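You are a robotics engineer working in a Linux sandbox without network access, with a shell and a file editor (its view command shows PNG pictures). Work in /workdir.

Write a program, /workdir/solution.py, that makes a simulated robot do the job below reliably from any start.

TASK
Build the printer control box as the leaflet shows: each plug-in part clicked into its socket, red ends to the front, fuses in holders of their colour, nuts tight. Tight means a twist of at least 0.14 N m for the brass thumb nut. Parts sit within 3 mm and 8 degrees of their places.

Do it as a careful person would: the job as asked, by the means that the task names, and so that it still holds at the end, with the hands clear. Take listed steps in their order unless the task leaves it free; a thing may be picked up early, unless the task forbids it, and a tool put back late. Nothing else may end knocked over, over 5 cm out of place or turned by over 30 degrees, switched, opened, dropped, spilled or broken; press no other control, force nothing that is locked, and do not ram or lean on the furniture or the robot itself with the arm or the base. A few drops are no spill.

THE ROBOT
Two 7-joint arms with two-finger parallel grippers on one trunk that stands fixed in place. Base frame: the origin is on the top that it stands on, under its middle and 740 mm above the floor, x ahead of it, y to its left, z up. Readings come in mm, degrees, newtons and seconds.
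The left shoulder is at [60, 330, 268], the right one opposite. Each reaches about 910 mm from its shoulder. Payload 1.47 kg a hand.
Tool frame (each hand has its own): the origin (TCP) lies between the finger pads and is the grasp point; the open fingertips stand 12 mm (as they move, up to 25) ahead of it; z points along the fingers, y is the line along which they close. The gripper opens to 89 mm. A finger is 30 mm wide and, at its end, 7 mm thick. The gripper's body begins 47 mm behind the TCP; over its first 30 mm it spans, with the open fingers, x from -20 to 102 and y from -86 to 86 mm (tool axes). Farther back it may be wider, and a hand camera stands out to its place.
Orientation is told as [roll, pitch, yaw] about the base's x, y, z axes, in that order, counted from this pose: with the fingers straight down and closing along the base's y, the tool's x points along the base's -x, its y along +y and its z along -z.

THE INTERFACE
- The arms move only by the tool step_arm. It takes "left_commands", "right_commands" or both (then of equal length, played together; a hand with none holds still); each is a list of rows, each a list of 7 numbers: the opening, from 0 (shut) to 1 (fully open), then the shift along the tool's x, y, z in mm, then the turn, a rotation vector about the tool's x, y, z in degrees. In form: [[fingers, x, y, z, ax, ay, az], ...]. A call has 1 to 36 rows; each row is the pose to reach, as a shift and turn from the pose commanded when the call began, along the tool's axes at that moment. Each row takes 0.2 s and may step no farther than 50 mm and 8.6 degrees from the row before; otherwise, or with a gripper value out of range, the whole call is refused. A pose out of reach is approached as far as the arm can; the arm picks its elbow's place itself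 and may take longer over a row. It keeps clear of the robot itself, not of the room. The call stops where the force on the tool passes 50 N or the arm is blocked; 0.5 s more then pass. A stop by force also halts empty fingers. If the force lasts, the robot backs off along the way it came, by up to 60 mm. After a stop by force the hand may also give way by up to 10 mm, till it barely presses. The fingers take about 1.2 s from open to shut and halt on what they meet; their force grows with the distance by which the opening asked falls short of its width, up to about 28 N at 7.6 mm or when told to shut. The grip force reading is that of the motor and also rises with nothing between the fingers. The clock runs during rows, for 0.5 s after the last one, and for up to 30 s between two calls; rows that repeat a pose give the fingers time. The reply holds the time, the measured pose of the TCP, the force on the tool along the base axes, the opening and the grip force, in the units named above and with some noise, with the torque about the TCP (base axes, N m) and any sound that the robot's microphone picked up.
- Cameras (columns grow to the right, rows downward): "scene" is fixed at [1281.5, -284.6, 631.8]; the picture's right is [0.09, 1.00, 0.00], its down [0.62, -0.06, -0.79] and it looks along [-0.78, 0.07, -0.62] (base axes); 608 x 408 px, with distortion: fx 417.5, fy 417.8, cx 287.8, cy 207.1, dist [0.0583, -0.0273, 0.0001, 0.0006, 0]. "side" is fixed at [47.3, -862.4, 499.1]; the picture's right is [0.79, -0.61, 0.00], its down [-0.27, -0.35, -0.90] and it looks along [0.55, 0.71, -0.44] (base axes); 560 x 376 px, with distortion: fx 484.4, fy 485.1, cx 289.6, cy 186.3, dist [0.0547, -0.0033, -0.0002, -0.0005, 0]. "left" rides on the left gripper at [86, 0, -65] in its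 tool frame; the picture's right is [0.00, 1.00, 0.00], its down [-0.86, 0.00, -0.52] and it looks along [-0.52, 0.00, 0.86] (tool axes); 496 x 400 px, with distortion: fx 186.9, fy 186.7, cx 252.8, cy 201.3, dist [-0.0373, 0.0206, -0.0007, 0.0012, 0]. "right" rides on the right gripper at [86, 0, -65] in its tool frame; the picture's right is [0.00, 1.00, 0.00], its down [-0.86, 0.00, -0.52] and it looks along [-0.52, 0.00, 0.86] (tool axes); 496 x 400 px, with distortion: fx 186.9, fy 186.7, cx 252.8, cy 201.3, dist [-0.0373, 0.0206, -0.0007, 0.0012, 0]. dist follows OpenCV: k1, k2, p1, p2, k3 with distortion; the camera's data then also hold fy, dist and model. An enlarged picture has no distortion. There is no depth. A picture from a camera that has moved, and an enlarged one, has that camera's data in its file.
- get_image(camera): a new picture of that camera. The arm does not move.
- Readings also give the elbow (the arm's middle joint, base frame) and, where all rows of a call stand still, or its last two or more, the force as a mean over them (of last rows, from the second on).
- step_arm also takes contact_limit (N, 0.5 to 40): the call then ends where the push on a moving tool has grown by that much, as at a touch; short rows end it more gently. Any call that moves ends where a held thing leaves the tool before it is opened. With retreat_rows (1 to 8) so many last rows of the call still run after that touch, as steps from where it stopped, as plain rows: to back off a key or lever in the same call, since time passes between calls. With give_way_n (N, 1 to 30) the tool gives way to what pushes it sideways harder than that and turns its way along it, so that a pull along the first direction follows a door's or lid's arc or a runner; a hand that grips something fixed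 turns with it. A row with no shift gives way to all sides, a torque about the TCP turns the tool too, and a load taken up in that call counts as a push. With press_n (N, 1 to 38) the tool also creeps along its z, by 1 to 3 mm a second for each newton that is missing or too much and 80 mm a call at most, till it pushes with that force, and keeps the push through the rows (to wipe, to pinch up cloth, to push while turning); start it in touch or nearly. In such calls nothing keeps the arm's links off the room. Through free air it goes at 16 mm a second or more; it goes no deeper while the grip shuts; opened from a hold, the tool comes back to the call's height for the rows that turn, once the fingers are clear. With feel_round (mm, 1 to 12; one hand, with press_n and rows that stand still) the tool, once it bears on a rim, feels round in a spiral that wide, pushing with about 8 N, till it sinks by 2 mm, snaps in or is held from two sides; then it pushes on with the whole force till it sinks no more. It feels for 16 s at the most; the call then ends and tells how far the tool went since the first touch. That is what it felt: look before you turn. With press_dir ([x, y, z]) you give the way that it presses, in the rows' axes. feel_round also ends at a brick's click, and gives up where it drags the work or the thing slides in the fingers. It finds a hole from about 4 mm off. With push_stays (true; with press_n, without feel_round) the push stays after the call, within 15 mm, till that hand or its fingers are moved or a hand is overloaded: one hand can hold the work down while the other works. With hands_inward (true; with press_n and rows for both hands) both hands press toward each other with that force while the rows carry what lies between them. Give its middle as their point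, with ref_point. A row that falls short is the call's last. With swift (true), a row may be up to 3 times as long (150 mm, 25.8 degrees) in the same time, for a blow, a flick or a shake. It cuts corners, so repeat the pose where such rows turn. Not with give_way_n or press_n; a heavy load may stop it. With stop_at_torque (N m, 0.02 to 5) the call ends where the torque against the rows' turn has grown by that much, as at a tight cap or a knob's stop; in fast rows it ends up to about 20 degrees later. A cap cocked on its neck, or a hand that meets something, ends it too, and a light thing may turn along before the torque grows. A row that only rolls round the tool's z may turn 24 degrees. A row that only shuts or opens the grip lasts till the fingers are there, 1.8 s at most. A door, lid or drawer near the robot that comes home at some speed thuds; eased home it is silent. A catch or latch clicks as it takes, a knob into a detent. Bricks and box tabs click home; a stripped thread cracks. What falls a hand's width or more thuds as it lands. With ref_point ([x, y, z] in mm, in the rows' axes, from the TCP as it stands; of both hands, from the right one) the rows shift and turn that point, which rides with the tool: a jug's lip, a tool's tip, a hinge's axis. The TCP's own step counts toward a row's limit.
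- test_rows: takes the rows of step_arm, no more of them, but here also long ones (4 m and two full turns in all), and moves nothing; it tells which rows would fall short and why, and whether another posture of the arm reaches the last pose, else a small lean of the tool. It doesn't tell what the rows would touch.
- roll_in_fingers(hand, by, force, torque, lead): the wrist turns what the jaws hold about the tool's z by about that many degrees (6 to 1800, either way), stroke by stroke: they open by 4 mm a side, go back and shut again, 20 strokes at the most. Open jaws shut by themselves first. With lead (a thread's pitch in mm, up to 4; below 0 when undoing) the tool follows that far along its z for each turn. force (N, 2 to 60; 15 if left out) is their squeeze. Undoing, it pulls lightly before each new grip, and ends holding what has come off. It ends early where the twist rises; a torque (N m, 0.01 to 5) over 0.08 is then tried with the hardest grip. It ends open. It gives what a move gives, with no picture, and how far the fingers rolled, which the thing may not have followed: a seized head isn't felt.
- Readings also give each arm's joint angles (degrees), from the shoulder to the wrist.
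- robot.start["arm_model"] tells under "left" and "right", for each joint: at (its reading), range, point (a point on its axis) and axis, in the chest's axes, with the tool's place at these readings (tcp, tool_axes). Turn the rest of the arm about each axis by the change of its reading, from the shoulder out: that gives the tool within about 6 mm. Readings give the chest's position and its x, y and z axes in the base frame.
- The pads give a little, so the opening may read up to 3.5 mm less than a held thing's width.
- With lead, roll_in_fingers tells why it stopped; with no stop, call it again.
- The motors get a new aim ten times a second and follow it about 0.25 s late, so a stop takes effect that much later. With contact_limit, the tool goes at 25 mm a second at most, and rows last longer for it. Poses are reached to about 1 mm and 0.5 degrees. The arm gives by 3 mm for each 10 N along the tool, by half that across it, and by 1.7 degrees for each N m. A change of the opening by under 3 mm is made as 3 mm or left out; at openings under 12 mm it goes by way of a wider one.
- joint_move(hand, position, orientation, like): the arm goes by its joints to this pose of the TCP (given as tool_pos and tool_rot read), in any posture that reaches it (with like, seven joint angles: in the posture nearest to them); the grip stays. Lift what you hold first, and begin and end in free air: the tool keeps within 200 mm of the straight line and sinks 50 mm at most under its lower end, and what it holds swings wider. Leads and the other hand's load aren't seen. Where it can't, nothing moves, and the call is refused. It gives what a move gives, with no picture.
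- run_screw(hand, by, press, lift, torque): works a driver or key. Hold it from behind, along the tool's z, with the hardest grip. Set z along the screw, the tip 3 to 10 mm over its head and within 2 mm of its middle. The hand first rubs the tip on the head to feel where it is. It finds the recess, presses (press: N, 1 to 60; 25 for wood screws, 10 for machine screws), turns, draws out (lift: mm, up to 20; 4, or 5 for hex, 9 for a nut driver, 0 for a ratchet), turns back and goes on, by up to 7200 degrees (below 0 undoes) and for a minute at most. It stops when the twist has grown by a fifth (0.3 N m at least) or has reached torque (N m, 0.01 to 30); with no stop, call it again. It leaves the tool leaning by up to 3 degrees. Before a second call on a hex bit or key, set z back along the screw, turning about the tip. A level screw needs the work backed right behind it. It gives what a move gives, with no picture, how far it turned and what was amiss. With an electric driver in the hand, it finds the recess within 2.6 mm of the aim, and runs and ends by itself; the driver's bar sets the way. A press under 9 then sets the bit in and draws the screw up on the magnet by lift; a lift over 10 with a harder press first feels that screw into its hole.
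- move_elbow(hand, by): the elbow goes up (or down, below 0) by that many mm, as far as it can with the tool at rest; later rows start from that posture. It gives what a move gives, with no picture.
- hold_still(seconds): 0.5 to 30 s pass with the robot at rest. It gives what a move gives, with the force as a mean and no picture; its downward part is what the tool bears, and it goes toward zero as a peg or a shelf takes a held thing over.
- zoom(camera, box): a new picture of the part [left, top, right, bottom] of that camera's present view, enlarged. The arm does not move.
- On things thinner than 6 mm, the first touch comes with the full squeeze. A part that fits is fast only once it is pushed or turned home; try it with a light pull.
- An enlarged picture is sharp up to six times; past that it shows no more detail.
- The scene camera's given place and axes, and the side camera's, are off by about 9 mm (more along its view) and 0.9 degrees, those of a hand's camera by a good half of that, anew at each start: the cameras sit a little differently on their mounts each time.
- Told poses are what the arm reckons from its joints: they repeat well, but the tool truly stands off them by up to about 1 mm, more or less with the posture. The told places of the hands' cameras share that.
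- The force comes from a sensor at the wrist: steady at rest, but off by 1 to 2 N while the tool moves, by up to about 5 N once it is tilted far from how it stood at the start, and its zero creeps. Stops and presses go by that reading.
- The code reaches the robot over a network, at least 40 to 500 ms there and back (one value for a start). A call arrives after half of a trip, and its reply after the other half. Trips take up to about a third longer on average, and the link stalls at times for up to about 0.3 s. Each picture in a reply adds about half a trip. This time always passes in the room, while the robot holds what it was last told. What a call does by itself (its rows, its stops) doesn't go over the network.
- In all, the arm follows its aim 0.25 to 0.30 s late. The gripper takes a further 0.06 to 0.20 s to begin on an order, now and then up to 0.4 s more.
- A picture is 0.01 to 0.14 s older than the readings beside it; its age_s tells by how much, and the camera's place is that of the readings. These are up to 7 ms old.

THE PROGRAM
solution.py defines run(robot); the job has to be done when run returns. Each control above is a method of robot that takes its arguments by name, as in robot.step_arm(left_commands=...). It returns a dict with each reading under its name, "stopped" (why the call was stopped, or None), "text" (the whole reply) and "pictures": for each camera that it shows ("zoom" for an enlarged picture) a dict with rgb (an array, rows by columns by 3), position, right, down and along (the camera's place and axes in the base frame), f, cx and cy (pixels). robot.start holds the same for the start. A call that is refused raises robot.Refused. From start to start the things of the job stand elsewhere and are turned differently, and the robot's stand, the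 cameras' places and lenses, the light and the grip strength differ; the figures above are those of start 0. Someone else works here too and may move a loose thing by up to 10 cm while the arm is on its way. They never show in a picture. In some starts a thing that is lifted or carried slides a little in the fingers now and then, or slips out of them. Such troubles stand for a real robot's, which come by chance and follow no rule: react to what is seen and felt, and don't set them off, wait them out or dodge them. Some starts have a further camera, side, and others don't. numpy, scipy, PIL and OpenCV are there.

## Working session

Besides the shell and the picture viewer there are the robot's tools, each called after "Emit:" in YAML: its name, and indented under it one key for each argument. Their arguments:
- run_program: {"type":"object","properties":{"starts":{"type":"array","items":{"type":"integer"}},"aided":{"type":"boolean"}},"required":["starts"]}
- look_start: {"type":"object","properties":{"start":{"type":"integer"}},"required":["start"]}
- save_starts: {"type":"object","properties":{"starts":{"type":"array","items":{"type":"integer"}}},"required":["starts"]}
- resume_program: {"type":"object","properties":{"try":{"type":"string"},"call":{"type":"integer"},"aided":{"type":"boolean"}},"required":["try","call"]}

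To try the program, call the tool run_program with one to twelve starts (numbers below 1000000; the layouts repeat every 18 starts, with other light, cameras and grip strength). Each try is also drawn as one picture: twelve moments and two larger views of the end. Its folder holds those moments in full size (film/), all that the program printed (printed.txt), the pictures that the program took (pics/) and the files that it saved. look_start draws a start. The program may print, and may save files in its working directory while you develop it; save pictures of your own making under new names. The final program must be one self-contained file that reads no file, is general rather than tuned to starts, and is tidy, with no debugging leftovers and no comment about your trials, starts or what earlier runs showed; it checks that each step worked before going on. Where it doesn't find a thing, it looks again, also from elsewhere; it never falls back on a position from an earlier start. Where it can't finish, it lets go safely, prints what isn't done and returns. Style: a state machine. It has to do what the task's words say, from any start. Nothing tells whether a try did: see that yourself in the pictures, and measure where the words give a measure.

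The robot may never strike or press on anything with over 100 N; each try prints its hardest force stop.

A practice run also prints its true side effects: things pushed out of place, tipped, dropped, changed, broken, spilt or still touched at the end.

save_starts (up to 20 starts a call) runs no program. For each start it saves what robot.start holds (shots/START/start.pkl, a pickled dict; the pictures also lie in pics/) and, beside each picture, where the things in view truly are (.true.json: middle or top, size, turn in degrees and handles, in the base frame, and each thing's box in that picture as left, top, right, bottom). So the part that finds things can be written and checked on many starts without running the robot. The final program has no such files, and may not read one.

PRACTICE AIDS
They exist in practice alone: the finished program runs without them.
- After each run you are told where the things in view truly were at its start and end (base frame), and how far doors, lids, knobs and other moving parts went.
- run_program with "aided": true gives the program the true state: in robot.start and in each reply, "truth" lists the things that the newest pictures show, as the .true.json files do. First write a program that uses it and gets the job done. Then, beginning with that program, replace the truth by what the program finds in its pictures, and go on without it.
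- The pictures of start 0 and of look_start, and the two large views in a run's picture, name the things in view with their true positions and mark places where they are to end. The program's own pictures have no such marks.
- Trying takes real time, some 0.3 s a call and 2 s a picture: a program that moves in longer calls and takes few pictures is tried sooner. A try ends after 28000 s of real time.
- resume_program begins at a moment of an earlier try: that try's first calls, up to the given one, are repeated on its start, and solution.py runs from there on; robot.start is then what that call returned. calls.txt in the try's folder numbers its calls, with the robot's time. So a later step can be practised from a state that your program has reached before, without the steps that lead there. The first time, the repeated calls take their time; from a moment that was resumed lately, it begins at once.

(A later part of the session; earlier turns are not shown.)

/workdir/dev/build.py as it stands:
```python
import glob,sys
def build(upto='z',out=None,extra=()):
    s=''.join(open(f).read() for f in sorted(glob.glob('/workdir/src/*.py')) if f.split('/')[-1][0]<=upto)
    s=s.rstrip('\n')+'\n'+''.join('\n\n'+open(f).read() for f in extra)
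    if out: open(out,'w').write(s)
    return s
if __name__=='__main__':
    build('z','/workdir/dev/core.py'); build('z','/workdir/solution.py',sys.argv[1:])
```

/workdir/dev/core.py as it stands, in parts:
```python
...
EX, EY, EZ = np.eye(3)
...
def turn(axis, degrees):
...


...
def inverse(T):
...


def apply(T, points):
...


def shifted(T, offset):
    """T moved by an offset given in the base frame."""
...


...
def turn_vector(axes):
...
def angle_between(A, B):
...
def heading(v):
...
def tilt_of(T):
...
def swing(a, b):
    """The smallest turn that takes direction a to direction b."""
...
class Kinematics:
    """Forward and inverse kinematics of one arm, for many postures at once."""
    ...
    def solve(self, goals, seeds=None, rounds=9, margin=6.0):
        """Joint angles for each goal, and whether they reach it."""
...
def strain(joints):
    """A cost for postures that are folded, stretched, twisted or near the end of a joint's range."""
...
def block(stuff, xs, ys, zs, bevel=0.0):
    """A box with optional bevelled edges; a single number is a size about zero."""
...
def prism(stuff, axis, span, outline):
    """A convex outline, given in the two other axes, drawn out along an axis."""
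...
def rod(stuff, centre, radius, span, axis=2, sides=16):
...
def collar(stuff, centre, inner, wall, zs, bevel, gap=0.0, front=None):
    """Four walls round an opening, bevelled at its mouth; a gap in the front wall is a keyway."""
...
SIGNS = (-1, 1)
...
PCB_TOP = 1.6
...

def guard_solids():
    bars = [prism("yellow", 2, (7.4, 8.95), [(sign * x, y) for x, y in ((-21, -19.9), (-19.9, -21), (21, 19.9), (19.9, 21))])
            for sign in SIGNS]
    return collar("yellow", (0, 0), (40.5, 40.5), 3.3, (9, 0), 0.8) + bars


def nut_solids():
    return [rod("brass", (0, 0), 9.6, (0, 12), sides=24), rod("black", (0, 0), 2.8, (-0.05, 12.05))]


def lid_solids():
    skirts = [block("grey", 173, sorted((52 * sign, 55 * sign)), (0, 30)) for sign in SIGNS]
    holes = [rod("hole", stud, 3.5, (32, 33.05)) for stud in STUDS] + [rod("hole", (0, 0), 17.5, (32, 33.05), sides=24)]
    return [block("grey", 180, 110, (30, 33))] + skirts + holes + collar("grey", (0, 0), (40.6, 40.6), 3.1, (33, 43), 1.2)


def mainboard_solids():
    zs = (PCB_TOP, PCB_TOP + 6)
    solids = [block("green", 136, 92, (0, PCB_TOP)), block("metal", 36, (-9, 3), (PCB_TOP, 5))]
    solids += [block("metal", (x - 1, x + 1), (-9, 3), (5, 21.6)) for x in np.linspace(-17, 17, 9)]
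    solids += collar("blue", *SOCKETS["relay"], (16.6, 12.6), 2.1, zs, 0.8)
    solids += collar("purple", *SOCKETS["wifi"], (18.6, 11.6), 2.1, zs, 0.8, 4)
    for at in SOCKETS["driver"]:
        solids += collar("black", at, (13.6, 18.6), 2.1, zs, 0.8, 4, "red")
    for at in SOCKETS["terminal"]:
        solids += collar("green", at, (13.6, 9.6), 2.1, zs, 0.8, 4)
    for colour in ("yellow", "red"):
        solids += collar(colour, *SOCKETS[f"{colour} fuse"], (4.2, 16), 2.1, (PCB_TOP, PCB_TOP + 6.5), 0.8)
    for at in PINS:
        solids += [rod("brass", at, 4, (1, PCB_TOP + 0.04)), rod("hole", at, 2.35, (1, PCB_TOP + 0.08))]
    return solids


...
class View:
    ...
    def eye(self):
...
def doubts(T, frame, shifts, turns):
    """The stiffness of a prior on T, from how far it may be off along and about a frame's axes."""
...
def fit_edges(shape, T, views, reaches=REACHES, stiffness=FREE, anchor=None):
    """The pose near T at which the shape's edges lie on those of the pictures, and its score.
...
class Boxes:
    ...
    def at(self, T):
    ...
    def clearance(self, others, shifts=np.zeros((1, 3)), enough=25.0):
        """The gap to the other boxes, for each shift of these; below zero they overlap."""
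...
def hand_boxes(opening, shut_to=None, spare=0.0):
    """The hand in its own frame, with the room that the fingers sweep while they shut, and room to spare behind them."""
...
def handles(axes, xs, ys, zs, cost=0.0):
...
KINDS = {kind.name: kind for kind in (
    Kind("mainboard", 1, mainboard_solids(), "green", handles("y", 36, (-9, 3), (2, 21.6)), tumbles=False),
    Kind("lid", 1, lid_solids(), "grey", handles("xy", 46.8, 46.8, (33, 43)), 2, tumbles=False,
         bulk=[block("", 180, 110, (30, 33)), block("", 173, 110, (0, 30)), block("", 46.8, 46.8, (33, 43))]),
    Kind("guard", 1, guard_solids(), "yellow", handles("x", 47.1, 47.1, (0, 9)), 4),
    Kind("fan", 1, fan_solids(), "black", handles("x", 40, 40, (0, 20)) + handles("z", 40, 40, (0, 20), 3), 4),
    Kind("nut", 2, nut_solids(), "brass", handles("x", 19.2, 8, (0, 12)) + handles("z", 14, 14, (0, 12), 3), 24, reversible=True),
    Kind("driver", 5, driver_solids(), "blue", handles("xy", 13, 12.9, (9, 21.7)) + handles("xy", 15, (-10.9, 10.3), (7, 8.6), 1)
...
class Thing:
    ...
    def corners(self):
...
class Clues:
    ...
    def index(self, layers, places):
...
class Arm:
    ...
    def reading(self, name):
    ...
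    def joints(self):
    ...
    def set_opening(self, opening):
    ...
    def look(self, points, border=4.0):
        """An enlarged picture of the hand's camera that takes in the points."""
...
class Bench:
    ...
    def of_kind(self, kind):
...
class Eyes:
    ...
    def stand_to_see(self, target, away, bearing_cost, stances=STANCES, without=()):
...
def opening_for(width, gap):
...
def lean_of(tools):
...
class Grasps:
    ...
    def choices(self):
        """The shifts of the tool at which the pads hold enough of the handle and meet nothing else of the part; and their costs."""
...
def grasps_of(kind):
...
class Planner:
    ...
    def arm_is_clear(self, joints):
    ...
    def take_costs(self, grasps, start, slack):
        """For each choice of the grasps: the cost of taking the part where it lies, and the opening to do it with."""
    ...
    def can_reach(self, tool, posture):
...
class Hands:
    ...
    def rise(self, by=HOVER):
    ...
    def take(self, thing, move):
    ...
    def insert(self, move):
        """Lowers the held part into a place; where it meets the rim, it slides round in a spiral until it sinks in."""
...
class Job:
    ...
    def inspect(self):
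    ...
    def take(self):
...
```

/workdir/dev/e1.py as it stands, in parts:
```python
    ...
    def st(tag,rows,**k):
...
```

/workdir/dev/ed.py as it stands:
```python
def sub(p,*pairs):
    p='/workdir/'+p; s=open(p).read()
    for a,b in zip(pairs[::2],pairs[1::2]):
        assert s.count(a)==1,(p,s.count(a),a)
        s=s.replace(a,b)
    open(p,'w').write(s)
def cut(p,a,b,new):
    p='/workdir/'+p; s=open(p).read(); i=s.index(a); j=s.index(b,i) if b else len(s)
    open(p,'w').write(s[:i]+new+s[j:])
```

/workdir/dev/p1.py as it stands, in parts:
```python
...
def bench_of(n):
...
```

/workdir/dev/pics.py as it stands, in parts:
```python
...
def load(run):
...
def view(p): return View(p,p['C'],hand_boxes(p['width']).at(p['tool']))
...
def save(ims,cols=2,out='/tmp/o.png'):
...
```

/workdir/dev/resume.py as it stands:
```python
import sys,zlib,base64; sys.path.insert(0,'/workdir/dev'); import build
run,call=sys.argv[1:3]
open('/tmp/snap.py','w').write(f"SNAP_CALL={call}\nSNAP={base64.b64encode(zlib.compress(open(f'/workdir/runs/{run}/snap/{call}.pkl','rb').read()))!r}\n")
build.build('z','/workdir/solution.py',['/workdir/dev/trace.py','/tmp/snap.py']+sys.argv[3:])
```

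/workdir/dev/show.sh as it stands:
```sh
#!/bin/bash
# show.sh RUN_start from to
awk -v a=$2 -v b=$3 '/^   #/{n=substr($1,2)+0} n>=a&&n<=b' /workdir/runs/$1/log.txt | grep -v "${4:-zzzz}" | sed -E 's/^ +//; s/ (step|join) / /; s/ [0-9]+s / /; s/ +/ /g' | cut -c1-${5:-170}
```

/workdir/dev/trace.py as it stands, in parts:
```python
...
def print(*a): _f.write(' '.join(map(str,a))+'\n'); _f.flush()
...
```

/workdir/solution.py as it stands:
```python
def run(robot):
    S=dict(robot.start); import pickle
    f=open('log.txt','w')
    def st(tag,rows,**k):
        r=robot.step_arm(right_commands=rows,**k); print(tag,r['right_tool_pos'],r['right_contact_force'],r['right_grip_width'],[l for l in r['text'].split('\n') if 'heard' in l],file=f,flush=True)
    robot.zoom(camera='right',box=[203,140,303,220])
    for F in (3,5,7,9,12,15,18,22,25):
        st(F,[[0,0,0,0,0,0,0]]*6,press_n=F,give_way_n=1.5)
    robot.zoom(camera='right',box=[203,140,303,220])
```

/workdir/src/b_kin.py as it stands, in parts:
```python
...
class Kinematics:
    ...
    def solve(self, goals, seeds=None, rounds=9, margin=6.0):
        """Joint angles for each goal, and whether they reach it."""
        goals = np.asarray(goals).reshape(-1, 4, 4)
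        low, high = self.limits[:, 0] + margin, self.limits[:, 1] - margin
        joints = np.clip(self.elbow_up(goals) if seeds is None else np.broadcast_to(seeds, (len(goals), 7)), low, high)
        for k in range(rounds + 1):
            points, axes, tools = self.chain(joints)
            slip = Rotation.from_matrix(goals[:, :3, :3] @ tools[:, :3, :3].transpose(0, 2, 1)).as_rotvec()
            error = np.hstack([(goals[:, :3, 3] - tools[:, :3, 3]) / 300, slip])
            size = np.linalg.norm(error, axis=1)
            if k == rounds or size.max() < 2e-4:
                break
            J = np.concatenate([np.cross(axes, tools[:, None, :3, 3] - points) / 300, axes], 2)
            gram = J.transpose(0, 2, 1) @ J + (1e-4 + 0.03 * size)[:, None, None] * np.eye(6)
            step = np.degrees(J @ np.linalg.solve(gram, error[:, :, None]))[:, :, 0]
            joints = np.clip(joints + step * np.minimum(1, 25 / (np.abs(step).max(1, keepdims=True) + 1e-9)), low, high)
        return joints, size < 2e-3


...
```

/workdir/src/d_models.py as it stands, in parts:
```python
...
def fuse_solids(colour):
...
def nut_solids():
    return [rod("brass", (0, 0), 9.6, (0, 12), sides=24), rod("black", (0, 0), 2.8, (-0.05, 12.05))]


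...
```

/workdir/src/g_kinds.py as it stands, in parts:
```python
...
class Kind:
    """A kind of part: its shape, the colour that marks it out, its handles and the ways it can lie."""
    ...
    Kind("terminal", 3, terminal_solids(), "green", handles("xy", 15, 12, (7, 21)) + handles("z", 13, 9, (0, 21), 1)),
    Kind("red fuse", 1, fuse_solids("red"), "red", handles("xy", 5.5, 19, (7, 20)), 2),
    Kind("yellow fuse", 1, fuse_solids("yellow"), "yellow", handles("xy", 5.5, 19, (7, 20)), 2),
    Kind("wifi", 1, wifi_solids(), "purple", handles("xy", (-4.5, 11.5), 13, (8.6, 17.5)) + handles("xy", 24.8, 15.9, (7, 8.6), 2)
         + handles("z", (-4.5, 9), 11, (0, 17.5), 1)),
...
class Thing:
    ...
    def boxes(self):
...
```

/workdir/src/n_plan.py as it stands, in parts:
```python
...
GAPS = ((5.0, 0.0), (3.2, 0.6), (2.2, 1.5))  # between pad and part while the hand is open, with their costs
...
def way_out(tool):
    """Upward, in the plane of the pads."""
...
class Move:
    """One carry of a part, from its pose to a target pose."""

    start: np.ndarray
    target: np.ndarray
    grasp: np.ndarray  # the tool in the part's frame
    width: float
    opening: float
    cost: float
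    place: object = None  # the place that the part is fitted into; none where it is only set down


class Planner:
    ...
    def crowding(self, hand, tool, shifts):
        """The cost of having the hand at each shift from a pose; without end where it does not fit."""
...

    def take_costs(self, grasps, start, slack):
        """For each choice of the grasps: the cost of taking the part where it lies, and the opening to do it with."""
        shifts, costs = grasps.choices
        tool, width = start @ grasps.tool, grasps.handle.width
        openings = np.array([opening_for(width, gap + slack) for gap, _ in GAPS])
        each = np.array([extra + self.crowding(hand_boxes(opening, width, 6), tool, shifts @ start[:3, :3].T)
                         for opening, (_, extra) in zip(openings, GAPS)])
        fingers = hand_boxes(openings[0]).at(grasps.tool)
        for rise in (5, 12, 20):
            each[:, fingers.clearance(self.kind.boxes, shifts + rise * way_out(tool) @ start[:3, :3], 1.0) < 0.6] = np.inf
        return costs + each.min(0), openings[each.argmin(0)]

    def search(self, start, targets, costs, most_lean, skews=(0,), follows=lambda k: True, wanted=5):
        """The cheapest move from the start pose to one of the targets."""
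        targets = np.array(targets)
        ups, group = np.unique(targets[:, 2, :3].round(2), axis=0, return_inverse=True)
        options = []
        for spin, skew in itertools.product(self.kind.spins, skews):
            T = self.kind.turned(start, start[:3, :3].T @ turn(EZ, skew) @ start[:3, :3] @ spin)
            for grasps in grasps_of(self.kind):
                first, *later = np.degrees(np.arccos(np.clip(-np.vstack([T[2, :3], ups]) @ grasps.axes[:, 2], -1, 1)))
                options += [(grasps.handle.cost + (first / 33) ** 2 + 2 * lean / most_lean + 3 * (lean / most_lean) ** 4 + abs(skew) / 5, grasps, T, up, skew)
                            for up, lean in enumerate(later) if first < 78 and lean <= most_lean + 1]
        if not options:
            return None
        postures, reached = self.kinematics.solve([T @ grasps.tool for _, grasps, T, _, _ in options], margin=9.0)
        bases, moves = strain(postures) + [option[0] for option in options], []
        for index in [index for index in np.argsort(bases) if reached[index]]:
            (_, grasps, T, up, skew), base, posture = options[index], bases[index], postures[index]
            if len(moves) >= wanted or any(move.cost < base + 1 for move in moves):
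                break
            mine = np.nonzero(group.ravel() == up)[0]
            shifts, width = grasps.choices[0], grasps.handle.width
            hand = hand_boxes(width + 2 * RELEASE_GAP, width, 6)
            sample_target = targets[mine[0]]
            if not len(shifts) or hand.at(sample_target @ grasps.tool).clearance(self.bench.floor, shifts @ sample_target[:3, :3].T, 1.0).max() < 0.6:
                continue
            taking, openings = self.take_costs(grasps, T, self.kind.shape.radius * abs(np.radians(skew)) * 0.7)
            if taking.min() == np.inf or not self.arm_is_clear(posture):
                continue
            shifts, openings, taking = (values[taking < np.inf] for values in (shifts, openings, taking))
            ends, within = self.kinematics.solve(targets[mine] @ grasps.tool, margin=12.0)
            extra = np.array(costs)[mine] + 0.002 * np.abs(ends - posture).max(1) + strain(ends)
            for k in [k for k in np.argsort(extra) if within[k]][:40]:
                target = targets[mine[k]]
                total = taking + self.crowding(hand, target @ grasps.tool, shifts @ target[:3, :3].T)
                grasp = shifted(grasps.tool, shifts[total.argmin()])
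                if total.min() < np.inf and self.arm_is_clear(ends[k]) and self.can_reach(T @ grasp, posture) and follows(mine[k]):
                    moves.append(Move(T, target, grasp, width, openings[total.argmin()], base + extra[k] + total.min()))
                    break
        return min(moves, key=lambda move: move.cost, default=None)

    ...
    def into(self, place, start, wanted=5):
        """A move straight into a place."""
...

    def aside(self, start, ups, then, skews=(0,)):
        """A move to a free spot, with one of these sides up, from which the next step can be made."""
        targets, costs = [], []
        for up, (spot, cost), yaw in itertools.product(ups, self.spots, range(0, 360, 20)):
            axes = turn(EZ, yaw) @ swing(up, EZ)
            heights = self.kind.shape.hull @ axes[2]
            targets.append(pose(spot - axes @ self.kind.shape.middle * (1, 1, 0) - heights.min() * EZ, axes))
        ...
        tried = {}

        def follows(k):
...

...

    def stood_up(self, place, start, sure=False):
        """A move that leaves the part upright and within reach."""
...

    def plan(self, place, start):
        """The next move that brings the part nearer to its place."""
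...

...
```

View /tmp/o.png

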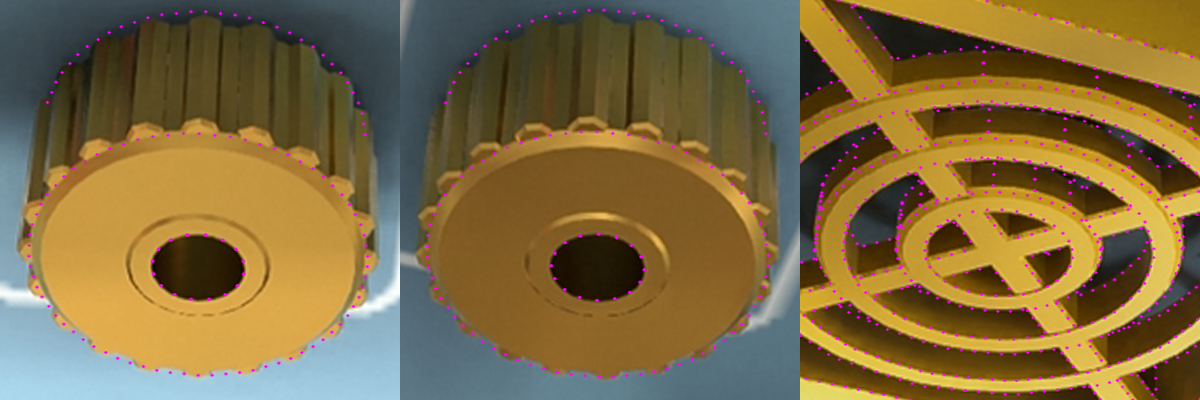

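```bash
cd /workdir && PYTHONPATH=dev python3 - <<'EOF'
from ed import *
cut('src/d_models.py','def guard_solids','def lid_solids','''def guard_solids():
    bars = [prism("yellow", 2, (6.5, 8.95), [(sign * x, y) for x, y in ((-21, -19.4), (-19.4, -21), (21, 19.4), (19.4, 21))])
            for sign in SIGNS]
    rings = [prism("yellow", 2, (6.5, 8.95), [(radius + 0.95 * u) * turn(EZ, angle + 11.25 * v)[:2, 0] for u in SIGNS for v in SIGNS])
             for radius in (6.1, 11.6, 17.2) for angle in np.arange(0, 360, 22.5)]
    return collar("yellow", (0, 0), (40.6, 40.6), 3.2, (9, 0), 0.8) + bars + rings


def nut_solids():
    return [rod("brass", (0, 0), 10.4, (0.3, 11.2), sides=24), rod("black", (0, 0), 2.8, (0, 11.5))]


''')
sub('src/d_models.py','(4.2, 16), 2.1, (PCB_TOP, PCB_TOP + 6.5), 0.8)','(3.6, 15.1), 2.6, (PCB_TOP, PCB_TOP + 6.5), 1.0)')
sub('src/g_kinds.py','handles("x", 47.1, 47.1, (0, 9)), 4)','handles("x", 47, 47, (0, 9)), 4, bulk=[block("", 47, 47, (0, 9))])',
 'handles("x", 19.2, 8, (0, 12)) + handles("z", 14, 14, (0, 12), 3), 24, reversible=True)','handles("x", 21.6, 8, (0, 11.5)) + handles("z", 15, 15, (0, 11.5), 3), 24,\n         bulk=[block("", 21.6, 21.6, (0, 11.5))], reversible=True)')
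EOF
python3 dev/build.py; cat dev/p1.py; OMP_NUM_THREADS=1 python3 - <<'EOF'
import sys,pickle; sys.path.insert(0,'dev')
from core import *
np.set_printoptions(precision=0,suppress=True)
for n in (3,7,11,16,2,12,14):
    D=pickle.load(open(f'dev/benches/{n}.pkl','rb')); 
    ks=[Kinematics(D['start'],h) for h in('left','right')]; k=min(ks,key=lambda k:apply(inverse(D['K']),k.shoulder)[1])
    for name,T in D['things']:
        m=apply(T,KINDS[name].shape.middle); r=np.linalg.norm((m-k.shoulder)[:2])
        if r<180 or r>800: print(n,name,m,'r',round(r),'bearing',round(heading(m-k.shoulder)),'tilt',round(tilt_of(T)),'x',round(heading(T[:3,0])),'z',round(heading(T[:3,2])),'up',T[2,:3].round(1).tolist())
print(k.limits.T); print(k.points); print(k.tool_at_zero[:3,3])
EOF
```

```text
from data import *
import glob
from multiprocessing import Pool
def bench_of(n):
    D=pickle.load(open(f'/workdir/dev/benches/{n}.pkl','rb'))
    B=Bench(D['K'],[Kinematics(D['start'],s).shoulder for s in ('left','right')]); B.leaflet=B.leaflet_boxes(*D['leaflet'])
    B.things=[Thing(KINDS[k],T) for k,T in D['things']]
    return B,Kinematics(D['start'],D['side'])
def job(n):
    B,kin=bench_of(n); s=f'L{n}:'; t0=time.process_time(); nm=0
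    for pl in B.places:
        loose=[t for t in B.of_kind(pl.kind) if not any(p.part is t for p in B.places)]; th=loose[0]; d=[]; odd=False
        for step in range(5):
            t1=time.process_time(); m=Planner(kin,B,th).plan(pl,th.pose); dt=time.process_time()-t1
            if m is None: d.append(f'NONE{dt:.0f}s K{apply(B.to_kit,th.middle).round()} r{np.linalg.norm((th.middle-kin.shoulder)[:2]):.0f} t{tilt_of(th.pose):.0f}'); odd=True; break
            d.append(f'w{m.width:.0f}:{lean_of(m.start@m.grasp):.0f}/{lean_of(m.target@m.grasp):.0f}c{m.cost:.0f}'+(f'({dt:.0f}s)' if dt>5 else '')); th.pose=m.target; nm+=1
            odd|=m.cost>9 or dt>5 or step>1
            if m.place is pl: break
        th.pose=pl.pose; pl.part=th
        if odd or len(sys.argv)==2: s+=f' {pl.kind.name}['+' '.join(d)+']'
    return s+f' moves {nm} cpu {time.process_time()-t0:.0f}'
if __name__=='__main__':
    with Pool(2) as p:
        for s in p.imap(job,sys.argv[1:] or [n for n in range(18) if n!=5]): print(s)
3 relay [ 887. -336.    6.] r 827 bearing 0 tilt 90 x 139 z -107 up [1.0, -0.0, 0.0]
3 driver [ 200. -269.   15.] r 152 bearing 23 tilt 94 x 42 z 47 up [1.0, -0.0, -0.1]
3 driver [ 184. -208.    5.] r 174 bearing 45 tilt 104 x 174 z -96 up [0.0, -1.0, -0.2]
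3 wifi [ 914. -185.   16.] r 867 bearing 10 tilt 2 x 153 z -126 up [-0.0, -0.0, 1.0]
7 guard [ 874. -433.   11.] r 821 bearing -7 tilt 17 x 135 z -14 up [0.2, 0.1, 1.0]
7 driver [ 130. -251.    5.] r 106 bearing 48 tilt 105 x 146 z -124 up [0.0, -1.0, -0.3]
7 terminal [ 208. -300.   15.] r 151 bearing 12 tilt 93 x 178 z 88 up [0.0, 1.0, -0.0]
11 driver [ 187. -258.   18.] r 146 bearing 30 tilt 94 x 76 z 66 up [1.0, 0.0, -0.1]
11 driver [ 200. -224.   18.] r 176 bearing 37 tilt 95 x 106 z 97 up [1.0, 0.0, -0.1]
11 terminal [ 122. -245.    6.] r 105 bearing 54 tilt 90 x 172 z -100 up [1.0, -0.0, -0.0]
16 relay [ 875. -386.   17.] r 817 bearing -4 tilt 85 x 63 z -27 up [0.0, 1.0, 0.1]
16 driver [ 212. -307.   19.] r 153 bearing 8 tilt 93 x -79 z -76 up [1.0, -0.0, -0.1]
16 terminal [ 150. -249.    5.] r 121 bearing 42 tilt 91 x -106 z 164 up [0.0, 1.0, -0.0]
2 relay [184. 206.  12.] r 175 bearing -45 tilt 86 x -144 z 126 up [-0.0, 1.0, 0.1]
2 driver [887. 354.   7.] r 828 bearing 2 tilt 65 x 16 z 130 up [0.7, -0.6, 0.4]
2 wifi [176. 344.  13.] r 117 bearing 7 tilt 4 x 123 z -104 up [0.1, -0.1, 1.0]
2 grommet [133. 248.   1.] r 109 bearing -48 tilt 66 x 30 z -169 up [0.9, -0.1, 0.4]
12 relay [162. 234.  11.] r 141 bearing -43 tilt 90 x 85 z -5 up [0.0, 1.0, 0.0]
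12 driver [770. -40.  10.] r 801 bearing -28 tilt 94 x -168 z 170 up [1.0, 0.0, -0.1]
12 driver [873.  86.  -3.] r 849 bearing -17 tilt 90 x -52 z 28 up [1.0, -0.0, -0.0]
12 wifi [153. 308.   0.] r 95 bearing -14 tilt 3 x 2 z -145 up [0.0, 0.0, 1.0]
14 driver [ 222. -255.   16.] r 178 bearing 25 tilt 94 x 97 z 84 up [1.0, 0.0, -0.1]
[[-175. -116. -175.   -3. -175.  -95. -175.]
 [ 175.  118.  175.  175.  175.  178.  175.]]
[[  60. -330.  268.]
 [  60. -330.  268.]
 [  60. -330.  561.]
 [ 113. -330.  561.]
 [  35. -330.  904.]
 [  35. -330.  904.]
 [ -41. -330. 1001.]]
[ -41. -330. 1150.]
```

```bash
cd /workdir/dev && cat > p2.py <<'EOF'
from p1 import *
def why(n,name,pick):
    B,kin=bench_of(n); th=pick(B.of_kind(KINDS[name]),key=lambda t:np.linalg.norm((t.middle-kin.shoulder)[:2])); P=Planner(kin,B,th); T=th.pose
    print('==',n,name,'zmin',(th.corners[:,2].min()-B.kit[2,3]).round(1))
    for g in grasps_of(th.kind):
        tool=T@g.tool; lean=lean_of(tool)
        if lean>78 or round(angle_between(g.axes,grasps_of(th.kind)[0].axes))%1: continue
        if grasps_of(th.kind).index(g)//2%3: continue
        q,ok=kin.solve(tool,margin=9); 
        if not ok[0]: continue
        sh=g.choices[0]
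        if not len(sh): continue
        hb=hand_boxes(opening_for(g.handle.width,2.2),g.handle.width,6).at(tool); s=sh@T[:3,:3].T
        fl=hb.clearance(B.floor,s,3); st=hb.clearance(P.standing,s,7)
        print(f'w{g.handle.width:.0f} lean {lean:.0f} q',q[0].round().astype(int),f'floor {fl.max():.1f} room {st[fl>=min(.6,fl.max())].max():.1f} take {P.take_costs(g,T,0)[0].min():.1f} arm',P.arm_is_clear(q[0]),'reach',P.can_reach(tool,q[0]),f'strain {strain(q[0]):.1f}')
if __name__=='__main__':
    for a in sys.argv[1:]:
        n,name,p=a.split(','); why(n,name,eval(p))
EOF
OMP_NUM_THREADS=1 python3 p2.py 7,driver,min 11,terminal,min 16,terminal,min | cut -c1-130; OMP_NUM_THREADS=1 python3 p1.py 2 3 7 11 12 14 16
```

```text
== 7 driver zmin -12.5
w15 lean 75 q [ 53  36   0 134  -2  85  -1] floor -75.0 room -16.3 take inf arm True reach True strain 0.0
w15 lean 60 q [ 53  20   0 147  -2  73  -1] floor -49.6 room -6.2 take inf arm True reach True strain 0.0
w15 lean 45 q [ 52   3   0 159  -2  62  -2] floor -17.1 room -6.2 take inf arm True reach True strain 1.1
w21 lean 77 q [ 32  38   0 134   7  86  83] floor -57.9 room -48.5 take inf arm True reach True strain 0.0
w21 lean 75 q [ 43  36   0 134   2  85  86] floor -52.9 room -37.9 take inf arm True reach True strain 0.0
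w21 lean 75 q [ 53  36   0 134  -2  85  89] floor -49.1 room -23.3 take inf arm True reach True strain 0.0
w21 lean 75 q [ 64  36   0 135  -7  84  92] floor -41.1 room -23.3 take inf arm True reach True strain 0.0
w21 lean 76 q [ 75  36   0 136 -11  84  96] floor -44.4 room -23.1 take inf arm True reach True strain 0.0
w21 lean 76 q [ 75  36   0 136 -11  84 -84] floor -44.4 room 3.0 take inf arm True reach True strain 0.0
w21 lean 75 q [ 64  36   0 135  -7  84 -88] floor -41.1 room 3.5 take inf arm True reach True strain 0.0
w21 lean 75 q [ 53  36   0 134  -2  85 -91] floor -49.1 room -11.2 take inf arm True reach True strain 0.0
w21 lean 75 q [ 43  36   0 134   2  85 -94] floor -52.9 room -37.9 take inf arm True reach True strain 0.0
w21 lean 77 q [ 32  38   0 134   7  86 -97] floor -57.9 room -48.5 take inf arm True reach True strain 0.0
w22 lean 62 q [-16  15   0 161  26  65 164] floor 0.1 room -16.7 take inf arm True reach True strain 2.6
w22 lean 76 q [-16  32   0 148  23  75 164] floor -23.7 room -15.8 take inf arm True reach True strain 1.3
w22 lean 75 q [ 124   30    0  154  -26   71 -162] floor -13.6 room -12.4 take inf arm True reach True strain 4.2
w22 lean 75 q [124  30   0 154 -26  71  18] floor -77.4 room -12.4 take inf arm True reach True strain 3.1
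w22 lean 76 q [-16  32   0 148  23  75 -16] floor -91.7 room -28.2 take inf arm True reach True strain 0.1
w22 lean 62 q [-16  15   0 161  26  65 -16] floor -60.9 room -26.8 take inf arm True reach True strain 1.3
== 11 terminal zmin -11.8
w12 lean 75 q [ 73  35   0 137  -8  83   0] floor -72.4 room 7.0 take inf arm True reach True strain 0.0
w12 lean 60 q [ 72  19   0 149  -8  72  -1] floor -40.3 room 7.0 take inf arm True reach True strain 0.1
w12 lean 45 q [ 71   2   0 162  -9  61  -2] floor -10.6 room 7.0 take inf arm True reach True strain 1.4
w21 lean 74 q [  8  32   0 144  18  78   1] floor -83.5 room -14.7 take inf arm True reach True strain 0.0
w21 lean 59 q [ 11  15   0 156  19  68   3] floor -50.7 room -13.2 take inf arm True reach True strain 0.6
w21 lean 76 q [144  30   0 158 -28  69   4] floor -74.7 room -18.6 take inf arm True reach True strain 9.4
== 16 terminal zmin -10.7
w15 lean 74 q [  3  33   0 140  18  80   3] floor -85.2 room -22.9 take inf arm True reach True strain 0.0
w15 lean 59 q [  5  17   0 152  19  69   5] floor -52.7 room -10.2 take inf arm True reach True strain 0.3
w15 lean 44 q [ 10   0   0 164  20  59   9] floor -19.5 room -6.4 take inf arm True reach True strain 1.9
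w15 lean 76 q [133  30   0 159 -32  68   4] floor -75.6 room -15.1 take inf arm True reach True strain 5.9
w21 lean 76 q [ 64  37   0 133 -10  86  -1] floor -77.9 room -12.8 take inf arm True reach True strain 0.0
w21 lean 61 q [ 63  22   0 145 -10  74  -2] floor -45.8 room -3.4 take inf arm True reach True strain 0.0
w21 lean 46 q [ 61   5   0 158 -11  62  -4] floor -23.7 room 7.0 take inf arm True reach True strain 0.8
L2: driver[w13:4/0c2 w13:15/75c9 w13:0/0c2] driver[w13:20/75c13 w13:0/0c2] driver[NONE1s K[-377.    8.    3.] r828 t65] relay[w22:40/40c12 w19:25/65c8 w19:0/0c1] terminal[w21:21/20c5 w15:25/65c10 w12:10/10c8] grommet[NONE1s K[384. -38.  -3.] r109 t66] moves 32 cpu 11
L3: driver[w13:1/5c7 w13:50/40c8 w13:0/0c1] driver[w13:11/15c4 w13:20/70c10 w13:0/0c1] driver[w13:34/60c12 w13:0/0c1] driver[NONE1s K[-380.  -16.   -3.] r174 t104] relay[w22:31/30c8 w15:20/70c8 w19:0/0c1] wifi[w13:50/50c12 w16:0/0c2] terminal[w15:28/65c10 w12:0/0c3] red fuse[w19:1/0c6 w19:75/15c12 w6:0/0c2] moves 33 cpu 13
L7: driver[w22:11/10c4 w13:15/75c10 w13:0/0c2] driver[w22:6/5c3 w13:15/75c10 w13:0/0c2] driver[w21:48/0c10 w13:15/75c14 w13:0/0c2] driver[NONE1s K[-386.  -40.   -3.] r106 t105] terminal[w15:3/0c3 w15:20/70c10 w15:0/0c2] terminal[w21:31/30c7 w15:20/70c10 w12:10/10c8] red fuse[w19:14/15c9 w19:75/15c13 w6:0/0c2] moves 36 cpu 16
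L11: driver[w13:34/60c15 w13:0/0c1] driver[w13:35/60c12 w13:0/0c1] driver[w13:69/25c14 w13:0/0c2] driver[w22:24/25c5 w13:20/70c9 w13:0/0c1] relay[w19:30/30c6 w19:25/65c6 w19:0/0c1] terminal[w15:17/75c15 w15:0/0c2] terminal[NONE0s K[-391.  -60.   -4.] r105 t90] grommet[w12:1/0c2 w12:25/65c6 w12:0/0c1] moves 32 cpu 9
L12: driver[w21:11/15c8 w13:15/75c9 w13:0/0c1] driver[w22:4/0c5 w13:15/75c9 w13:0/0c2] driver[w22:47/50c15 w13:50/40c7 w13:0/0c2] wifi[w13:42/45c13 w13:30/60c7 w16:0/0c2] terminal[w21:14/15c4 w15:20/70c7 w12:5/5c4] yellow fuse[NONE14s K[185. -90.   3.] r274 t90] moves 34 cpu 25
L14: driver[w13:22/25c6 w13:15/75c10 w13:0/0c1] driver[w13:34/60c15 w13:0/0c1] driver[w13:20/75c10 w13:0/0c1] driver[w13:45/50c13 w13:0/0c1] terminal[w15:18/20c3 w15:20/70c7 w12:0/0c2] red fuse[NONE2s K[157. -67.   3.] r593 t92] grommet[w24:4/0c2 w24:25/65c9 w12:0/0c1] moves 32 cpu 8
L16: driver[w22:25/25c4 w13:20/70c9 w13:0/0c1] driver[w22:4/0c5 w13:25/65c13 w13:0/0c1] driver[w22:30/30c7 w13:20/70c9 w13:0/0c1] driver[w13:29/65c14 w13:0/0c1] relay[w19:30/25c4 w19:20/70c7 w19:0/0c1] terminal[w15:1/0c2 w15:20/70c7 w15:0/0c1] terminal[NONE0s K[-382.  -56.   -5.] r121 t91] terminal[w12:6/0c6 w12:20/70c8 w12:0/0c1] red fuse[w19:2/0c11 w19:75/15c13 w6:0/0c2] moves 36 cpu 15
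```

```bash
cd /workdir && cat > dev/e2.py <<'EOF'
def experiment(job):
    arm,b,H=job.arm,job.bench,job.hands
    for name,off in (('nut 1',(0,0,0)),('nut 2',(1.5,0,0))):
        job.place=place=[p for p in b.places if p.name==name][0]; job.thing=[t for t in b.of_kind(place.kind) if all(p.part is not t for p in b.places)][0]
        place.offset=np.add(place.offset,off)
        job.inspect(); job.take(); H.insert(job.move); arm.look(job.thing.corners-(0,0,10),8)
        for k in range(5):
            r=arm.call("roll_in_fingers", hand=arm.side, by=720 if k==0 else 1800, force=20, torque=0.25, lead=0.8)
            print('R',r['text'].replace('\n',' | ')[-420:] if k==0 else '',arm.reading('torque'),arm.reading('tool_rot'),arm.joints[6],r['stopped'])
            if r['stopped'] or 'twist' in r['text']: break
        arm.aim,arm.opening=arm.tool,arm.width; H.held.pose=arm.tool@inverse(H.grasp); H.held=arm.load=None; place.part=job.thing
        H.rise(); arm.set_opening(60); job.eyes.stand_to_see(job.thing.middle,150,lambda b:0,((68,50,0),)); arm.look(job.thing.corners,6)
EOF
python3 dev/resume.py 017_start15 98 /workdir/dev/e2.py
```

```text
(no output)
```

Emit:
resume_program:
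  try: "017_start15"
  call: 98

```text
start 15: the program ran to its end; ended at 393 s after 64 calls; force stops 0; side effects: none; picture: runs/021_start15/film.png
truly, at the start (base frame, mm): green mainboard middle [334.0, -116.0, 26.0], turned -8.0 degrees; cable grommet middle [672.0, -103.0, 18.0], turned -48.0 degrees; cable grommet middle [452.0, -150.0, 18.0], turned -103.0 degrees; control box lid middle [879.0, -168.0, 22.0], turned -92.0 degrees; stepper driver middle [175.0, -288.0, 14.0], turned 37.0 degrees; stepper driver middle [173.0, -138.0, 14.0], turned 41.0 degrees; stepper driver middle [239.0, -359.0, 2.0], turned 118.0 degrees; stepper driver middle [419.0, -326.0, 14.0], turned -152.0 degrees; stepper driver middle [381.0, -224.0, 18.0], turned -8.0 degrees; terminal block middle [292.0, -254.0, 13.0], turned -83.0 degrees; terminal block middle [301.0, -346.0, 12.0], turned -177.0 degrees; terminal block middle [362.0, -292.0, 17.0], turned -8.0 degrees; red fuse middle [647.0, -333.0, 17.0], turned -8.0 degrees; yellow fuse middle [696.0, -340.0, 17.0], turned -8.0 degrees; wifi module middle [822.0, -387.0, 15.0], turned -24.0 degrees; blue relay middle [785.0, -439.0, 2.0], turned 39.0 degrees
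truly, at the end (base frame, mm): green mainboard middle [334.0, -116.0, 26.0], turned -8.0 degrees; cable grommet middle [672.0, -103.0, 18.0], turned -48.0 degrees; cable grommet middle [452.0, -150.0, 18.0], turned -103.0 degrees; control box lid middle [522.0, -248.0, 44.0], turned -8.0 degrees; stepper driver middle [175.0, -288.0, 14.0], turned 37.0 degrees; stepper driver middle [173.0, -138.0, 14.0], turned 41.0 degrees; stepper driver middle [239.0, -359.0, 2.0], turned 118.0 degrees; stepper driver middle [419.0, -326.0, 14.0], turned -152.0 degrees; stepper driver middle [381.0, -224.0, 18.0], turned -8.0 degrees; terminal block middle [292.0, -254.0, 13.0], turned -83.0 degrees; terminal block middle [301.0, -346.0, 12.0], turned -177.0 degrees; terminal block middle [363.0, -292.0, 17.0], turned -8.0 degrees; red fuse middle [647.0, -333.0, 17.0], turned -8.0 degrees; yellow fuse middle [696.0, -340.0, 17.0], turned -8.0 degrees; wifi module middle [822.0, -387.0, 15.0], turned -24.0 degrees; blue relay middle [785.0, -439.0, 2.0], turned 39.0 degrees
```

```bash
cd /workdir && dev/show.sh 021_start15 98 999 'swing_to\|take/\|pic\|travel' 700
```

```text
#99 inspect/set_opening (0.1 -11.3 110.8) F(0.5 0.7 -0.4) w88.8 
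inspect 0.77 (95.9 120.5 -0.1) t7 y-3
plan w22 open32 7/0 c2.3 -> nut 1
refind 0.71 d(-0.1 -0.3 0.0)(0.0 0.0 0.0) (95.8 120.2 -0.1) t7 y-3
study_hold 0.29 d(tool)(0.1 0.0 -0.0)(0.0 -1.2 0.0) w22.0
study_hold 0.28 d(tool)(-0.5 0.2 -0.0)(0.0 -0.3 -0.0) w22.0
refind_host 0.57 d(0.5 0.5 0.0)(-0.0 0.0 0.0) (0.5 0.5 0.0) t0 y0 err(-0.9 2.5 -8.0) tt0
#118 insert/approach c3.5 (-78.4 35.9 97.0) F(-0.1 0.4 -0.3) w22.0 
#119 insert/approach c3.5 (-78.3 36.0 92.1) F(-0.2 0.1 -0.3) w22.0 
#120 insert/approach c3.5 (-78.3 36.0 87.0) F(0.2 0.1 -0.2) w22.0 
#121 insert/approach c3.5 (-78.8 35.5 83.3) F(0.2 -0.1 0.5) w22.0 TOUCH4
#122 insert/press g1.5 p4.4 (-78.9 35.5 83.3) F(0.8 -0.7 3.6) w22.0 
#123 insert/press g1.5 p1 (-79.2 35.5 83.3) F(-0.1 0.0 2.9) w22.0 
insert -> tool frame (0.2 -0.8 4.7) clicked False
#125 _run_code/experiment roll b720 t0.25 l0.8 (-79.6 36.3 81.1) F(0.0 0.1 0.1) w33.5 fingers rolled: 720.0 | strokes: 5
R 7, -1.7, 127.0] | right_contact_force: [0.0, 0.1, 0.1] | right_mean force: [-0.05, 0.04, 0.25] | right_torque: [-0.01, 0.01, 0.0] | right_grip_width: 33.5 | right_grasp_force: 0.0 | right_joint angles: [14.2, 2.1, 3.5, 140.7, 2.8, 37.1, 68.4] | right_elbow: [120.0, -312.1, 559.0] | chest position: [0.0, -0.2, 268.0] | chest axes: [[1.0, 0.0, 0.0], [0.0, 1.0, 0.0], [0.0, 0.0, 1.0]] | fingers rolled: 720.0 | strokes: 5 [-0.01 0.01 0. ] [ -0.7 -1.7 127. ] 68.4 None
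#126 _run_code/experiment roll b1.8e+03 t0.25 l0.8 (-79.6 35.6 79.1) F(-0.3 0.3 -0.1) w32.4 fingers rolled: 980.0 | strokes: 6
R [-0.05 -0.05 0.01] [ 0.4 -0.7 46.7] 150.6 None
#127 _run_code/experiment roll b1.8e+03 t0.25 l0.8 (-79.6 36.0 77.3) F(-0.2 -0.1 0.2) w32.8 fingers rolled: 464.0 | strokes: 5 | stopped: the twist at the wrist rose to the torque asked for
R [ 0.03 -0.03 0.01] [ -1. -0.5 161.9] 34.9 the twist at the wrist rose to the torque asked for
#128 experiment/rise (-79.9 35.6 109.8) F(0.0 0.1 0.1) w32.8 
#129 experiment/set_opening (-79.8 35.5 109.4) F(0.1 0.2 -0.2) w59.5 
#132 inspect/set_opening (-59.1 9.9 133.4) F(1.3 0.5 0.1) w88.8 
inspect 0.73 (36.2 118.8 0.5) t7 y1
plan w22 open32 7/0 c2.3 -> nut 2
refind 0.64 d(-0.0 -0.2 -0.0)(-0.0 -0.0 -0.0) (36.2 118.6 0.4) t7 y1
study_hold 0.27 d(tool)(-0.3 -0.1 -0.0)(-0.0 -0.9 -0.0) w22.0
study_hold 0.24 d(tool)(-0.1 0.3 -0.0)(0.0 -0.3 0.0) w22.0
refind_host 0.46 d(-0.5 -0.5 -0.0)(0.0 -0.0 -0.0) (0.0 -0.0 -0.0) t0 y0 err(-1.3 2.0 -8.0) tt0
#152 insert/approach c3.5 (80.8 -35.4 98.4) F(0.0 0.6 -0.7) w22.0 
#153 insert/approach c3.5 (80.5 -35.5 94.7) F(-0.1 -0.2 -0.1) w22.0 
#154 insert/approach c3.5 (80.9 -35.5 92.8) F(-0.2 -0.2 0.5) w22.0 TOUCH6
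#155 insert/press g1.5 p5.2 (81.4 -35.5 92.8) F(-0.8 0.3 4.7) w22.0 
#156 insert/press g1.5 p1.2 (80.6 -35.9 92.9) F(0.2 -0.4 0.4) w22.0 
insert -> tool frame (0.5 0.2 12.4) clicked False
#158 _run_code/experiment roll b720 t0.25 l0.8 (82.6 -36.3 89.2) F(-0.1 0.2 -0.2) w0.0 fingers rolled: 40.0 | strokes: 1 | stopped: the grip shut on nothing
R 0.2, -0.2] | right_mean force: [-0.12, 0.21, -0.09] | right_torque: [-0.03, -0.01, 0.0] | right_grip_width: 0.0 | right_grasp_force: 22.4 | right_joint angles: [-13.2, 24.0, 18.7, 109.6, -11.2, 48.8, -15.3] | right_elbow: [224.0, -351.1, 515.1] | chest position: [0.0, -0.2, 268.0] | chest axes: [[1.0, 0.0, 0.0], [0.0, 1.0, 0.0], [0.0, 0.0, 1.0]] | fingers rolled: 40.0 | strokes: 1 | stopped: the grip shut on nothing [-0.03 -0.01 0. ] [ 0.5 -1. -153.2] -15.3 the grip shut on nothing
#159 experiment/rise (82.0 -36.0 121.7) F(-0.1 0.4 0.1) w0.0 
#160 experiment/set_opening (82.1 -36.0 121.3) F(0.0 0.5 0.0) w59.5 
END 392.7 cpu 2.133034047
```

```bash
cd /workdir
PYTHONPATH=dev python3 - <<'EOF'
from ed import *
sub('src/d_models.py','[rod("brass", (0, 0), 10.4, (0.3, 11.2), sides=24), rod("black", (0, 0), 2.8, (0, 11.5))]','[rod("brass", (0, 0), 9.6, (0, 12), sides=24), rod("black", (0, 0), 2.8, (-0.05, 12.05))]')
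sub('src/g_kinds.py','handles("x", 21.6, 8, (0, 11.5)) + handles("z", 15, 15, (0, 11.5), 3), 24,\n         bulk=[block("", 21.6, 21.6, (0, 11.5))]','handles("x", 21.6, 8, (0, 12)) + handles("z", 15, 15, (0, 12), 3), 24,\n         bulk=[block("", 21.6, 21.6, (0, 12))]',
'''    Kind("red fuse", 1, fuse_solids("red"), "red", handles("xy", 5.5, 19, (7, 20)), 2),
    Kind("yellow fuse", 1, fuse_solids("yellow"), "yellow", handles("xy", 5.5, 19, (7, 20)), 2),
''','''    *(Kind(f"{colour} fuse", 1, fuse_solids(colour), colour, handles("xy", 5.5, 19, (7, 20)) + handles("z", 3.6, 14.5, (0, 20), 2), 2)
      for colour in ("red", "yellow")),
''')
sub('src/b_kin.py','''/ 300, axes], 2)
''','''/ 300, axes], 2)
            J *= ((joints > low) & (joints < high))[:, :, None]
''')
sub('src/n_plan.py','''    cost: float
    place''','''    cost: float
    postures: tuple  # of the arm, at the start and at the target
    place''',
'skews=(0,), follows=lambda k: True, wanted=5):\n        """The cheapest move from the start pose to one of the targets."""','skews=(np.eye(3),), follows=lambda k: True, wanted=5):\n        """The cheapest move from the start pose to one of the targets; a skew is a turn that the shutting fingers give the part."""',
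'@ turn(EZ, skew) @ start','@ skew @ start',
'''            for grasps in grasps_of(self.kind):
''','''            skew = angle_between(skew, np.eye(3))
            for grasps in grasps_of(self.kind):
''','+ abs(skew) / 5, grasps','+ skew / 5, grasps',
'''self.take_costs(grasps, T, self.kind.shape.radius * abs(np.radians(skew)) * 0.7)''','''self.take_costs(grasps, T, start)''',
'''base + extra[k] + total.min()))''','''base + extra[k] + total.min(), (posture, ends[k])))''',
'''(_, grasps, T, up, skew), base''','''(_, grasps, T, up), base''',', grasps, T, up, skew)\n',', grasps, T, up)\n','for _, grasps, T, _, _ in options','for _, grasps, T, _ in options')
cut('src/n_plan.py','    def take_costs','    def search','''    def take_costs(self, grasps, gripped, lying):
        """For each choice of the grasps: the cost of taking the part where it lies, and the opening to do it with."""
        shifts, costs = grasps.choices
        tool, width, shifts = gripped @ grasps.tool, grasps.handle.width, shifts @ gripped[:3, :3].T
        spans = [np.abs(apply(inverse(tool) @ T, self.kind.shape.hull)[:, 1]).max() for T in (lying, gripped)]
        openings = np.array([opening_for(width, gap + max(spans[0] - spans[1], 0)) for gap, _ in GAPS])
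        each = np.array([extra + self.crowding(hand_boxes(opening, width, 6), tool, shifts) for opening, (_, extra) in zip(openings, GAPS)])
        fingers, part = hand_boxes(openings[0]).at(tool), self.kind.boxes.at(lying)
        for rise in (5, 12, 20):
            each[:, fingers.clearance(part, shifts + rise * way_out(tool), 1.0) < 0.6] = np.inf
        return costs + each.min(0), openings[each.argmin(0)]

''')
sub('src/n_plan.py','then, skews=(0,)):','then, skews=(np.eye(3),)):')
cut('src/n_plan.py','    def plan(self','\n\n\n','''    def elsewhere(self, start, then=lambda T: True):
        """A move to a free spot that leaves the part lying much as it does; it may turn as the fingers shut."""
        ups = sorted([*np.eye(3), *-np.eye(3)], key=lambda up: -up @ start[2, :3])
        for up in [up for up in ups if up @ start[2, :3] > 0.5]:
            skews = [turn(EZ, yaw) @ swing(start[:3, :3] @ up, EZ) for yaw in (0, -12, 12, -24, 24, -36, 36)]
            move = self.aside(start, [up], lambda T: T[2, 2] < -0.5 or then(T), [np.eye(3)] + skews)
            if move:
                return move
        return None

    def plan(self, place, start):
        """The next move that brings the part nearer to its place."""
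        def can_go_on(T):
            return self.into(place, T, 1) or self.stood_up(place, T, True)

        sides = [EX, -EX, EY, -EY] if self.kind.tumbles else []
        return self.into(place, start) or self.stood_up(place, start) or self.aside(start, sides, can_go_on) or self.elsewhere(start, can_go_on)''')
EOF
python3 dev/build.py; cd dev; head -3 data.py; OMP_NUM_THREADS=1 python3 p1.py 2 3 7 11 12 14 16 | grep -oE "^L[0-9]+|[a-z]+\[[^]]*(NONE|c1[6-9]|c[2-9][0-9])[^]]*\]|moves.*" | tr '\n' ' '
```

```text
from meas import *
import time
RUNS=[f'011_start{n}' for n in (0,3,4,8,10,11,12,13,16,17)]+[f'010_start{n}' for n in (109,110,114,115,117,122,123)]
L2 driver[w13:40/40c16 w13:50/40c8 w13:0/0c2] grommet[w24:60/35c17 w24:50/40c7 w12:0/0c1] guard[w47:10/10c16] moves 36 cpu 11 L3 moves 36 cpu 15 L7 driver[w21:48/0c10 w13:15/75c17 w13:0/0c2] driver[w22:55/55c17 w13:15/75c11 w13:0/0c2] moves 37 cpu 15 L11 moves 34 cpu 10 L12 fuse[w19:70/20c18 w6:5/5c7] moves 34 cpu 11 L14 moves 34 cpu 8 L16 moves 37 cpu 14 
```

```bash
cd /workdir/dev && OMP_NUM_THREADS=1 python3 - <<'EOF'
from pics import *
import time
for run in ('017_start9','016_start9','017_start8','016_start4','016_start13'):
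  P=load(run); prev=None
  for p in P:
    if p['tag']!='study_hold': continue
    n,T,_=[t for t in p['things'] if t[2]][0]; v=view(p); sh=KINDS[n].shape; t0=time.time()
    rs=[]
    for dz in (0,1.5,3):
        S=shifted(T,-dz*EZ); rs.append(fit_edges(sh,S,[v],(8,)+REACHES,doubts(S,p['tool'],(5,2,5),(1,10,1)),S))
    F,s=max(rs,key=lambda r:r[1]); L=inverse(p['tool'])@F; m=apply(L,sh.middle)
    if prev and prev[0]==p['n']-1: print(run,p['n'],n,f'{prev[3]:.2f} {s:.2f}',(m-prev[1]).round(1),turn_vector(L[:3,:3]@prev[2].T).round(1),'down',(-p['tool'][2,:3]).round(1),f'{time.time()-t0:.2f}s')
    prev=p['n'],m,L[:3,:3],s
EOF
```

```text
017_start9 50 lid 0.64 0.65 [-1.2  0.4 -0.6] [ 0.  -0.1  0. ] down [-0.8 -0.   0.6] 0.04s
017_start9 75 fan 0.59 0.57 [-0.3 -0.1 -0.4] [ 0.   0.  -0.1] down [-0.  0.  1.] 0.03s
017_start9 82 guard 0.61 0.60 [-0.6 -0.1  2.6] [ 0.1 -3.3 -0.1] down [-0.4  0.   0.9] 0.11s
017_start8 50 grommet 0.52 0.44 [0.9 0.7 0.3] [-0.  -0.3  0. ] down [0. 0. 1.] 0.02s
017_start8 57 grommet 0.40 0.53 [ 0.7  1.  -0.3] [ 0.1  0.3 -0.3] down [ 0. -0.  1.] 0.02s
```

```bash
cd /workdir/dev && OMP_NUM_THREADS=1 python3 - <<'EOF'
from pics import *
P=load('017_start8')
for p in P[46:59]:
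    v=view(p); d=inverse(p['tool']@CAMERA_MOUNT)@v.told
    print(p['n'],p['tag'][:6],(inverse(p['tool'])@v.told)[:3,3],turn_vector(d[:3,:3]),round(p['f']),round(p['cx'],1),round(p['cy'],1),p.get('age_s'))
save([P[k]['rgb'] for k in (49,50,56,57)],4); im=cv2.imread('/tmp/o.png'); cv2.imwrite('/tmp/o.png',cv2.resize(im,None,fx=.7,fy=.7))
EOF
```

```text
46 close_ [ 85.78   0.28 -64.1 ] [-0.08 -0.04  0.01] 752 288.3 143.0 0.017
47 close_ [ 85.93   0.09 -64.15] [-0.06  0.06 -0.06] 860 291.5 126.1 0.024
48 take [ 86.84  -0.13 -64.2 ] [-0.03 -0.02  0.01] 1002 309.4 87.8 0.023
49 study_ [ 85.75  -0.   -63.9 ] [-0.04  0.01 -0.05] 918 317.1 -72.5 0.032
50 study_ [ 87.06   0.68 -63.5 ] [-0.21  0.07  0.11] 929 315.5 -73.5 0.049
51 refind [ 86.35   0.2  -63.5 ] [-0.22  0.11  0.04] 296 104.5 211.1 0.019
52 fit [ 85.73   0.13 -64.26] [-0.01  0.06 -0.04] 1044 371.0 113.7 0.045
53 close_ [ 85.89   0.69 -64.45] [ 0.23 -0.02 -0.05] 768 285.0 137.8 0.044
54 close_ [ 85.54  -0.02 -64.05] [-0.04  0.08 -0.11] 737 293.4 140.0 0.017
55 take [ 85.59   0.38 -64.4 ] [-0.04 -0.02  0.  ] 1017 307.6 83.3 0.04
56 study_ [ 85.54   0.02 -64.2 ] [-0.01 -0.01 -0.07] 929 318.2 -78.4 0.049
57 study_ [ 85.45   0.52 -64.  ] [ 0.03 -0.09 -0.04] 929 315.5 -78.4 0.036
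58 refind [ 85.33   0.6  -64.  ] [ 0.02 -0.09 -0.02] 295 105.9 208.6 0.025
```

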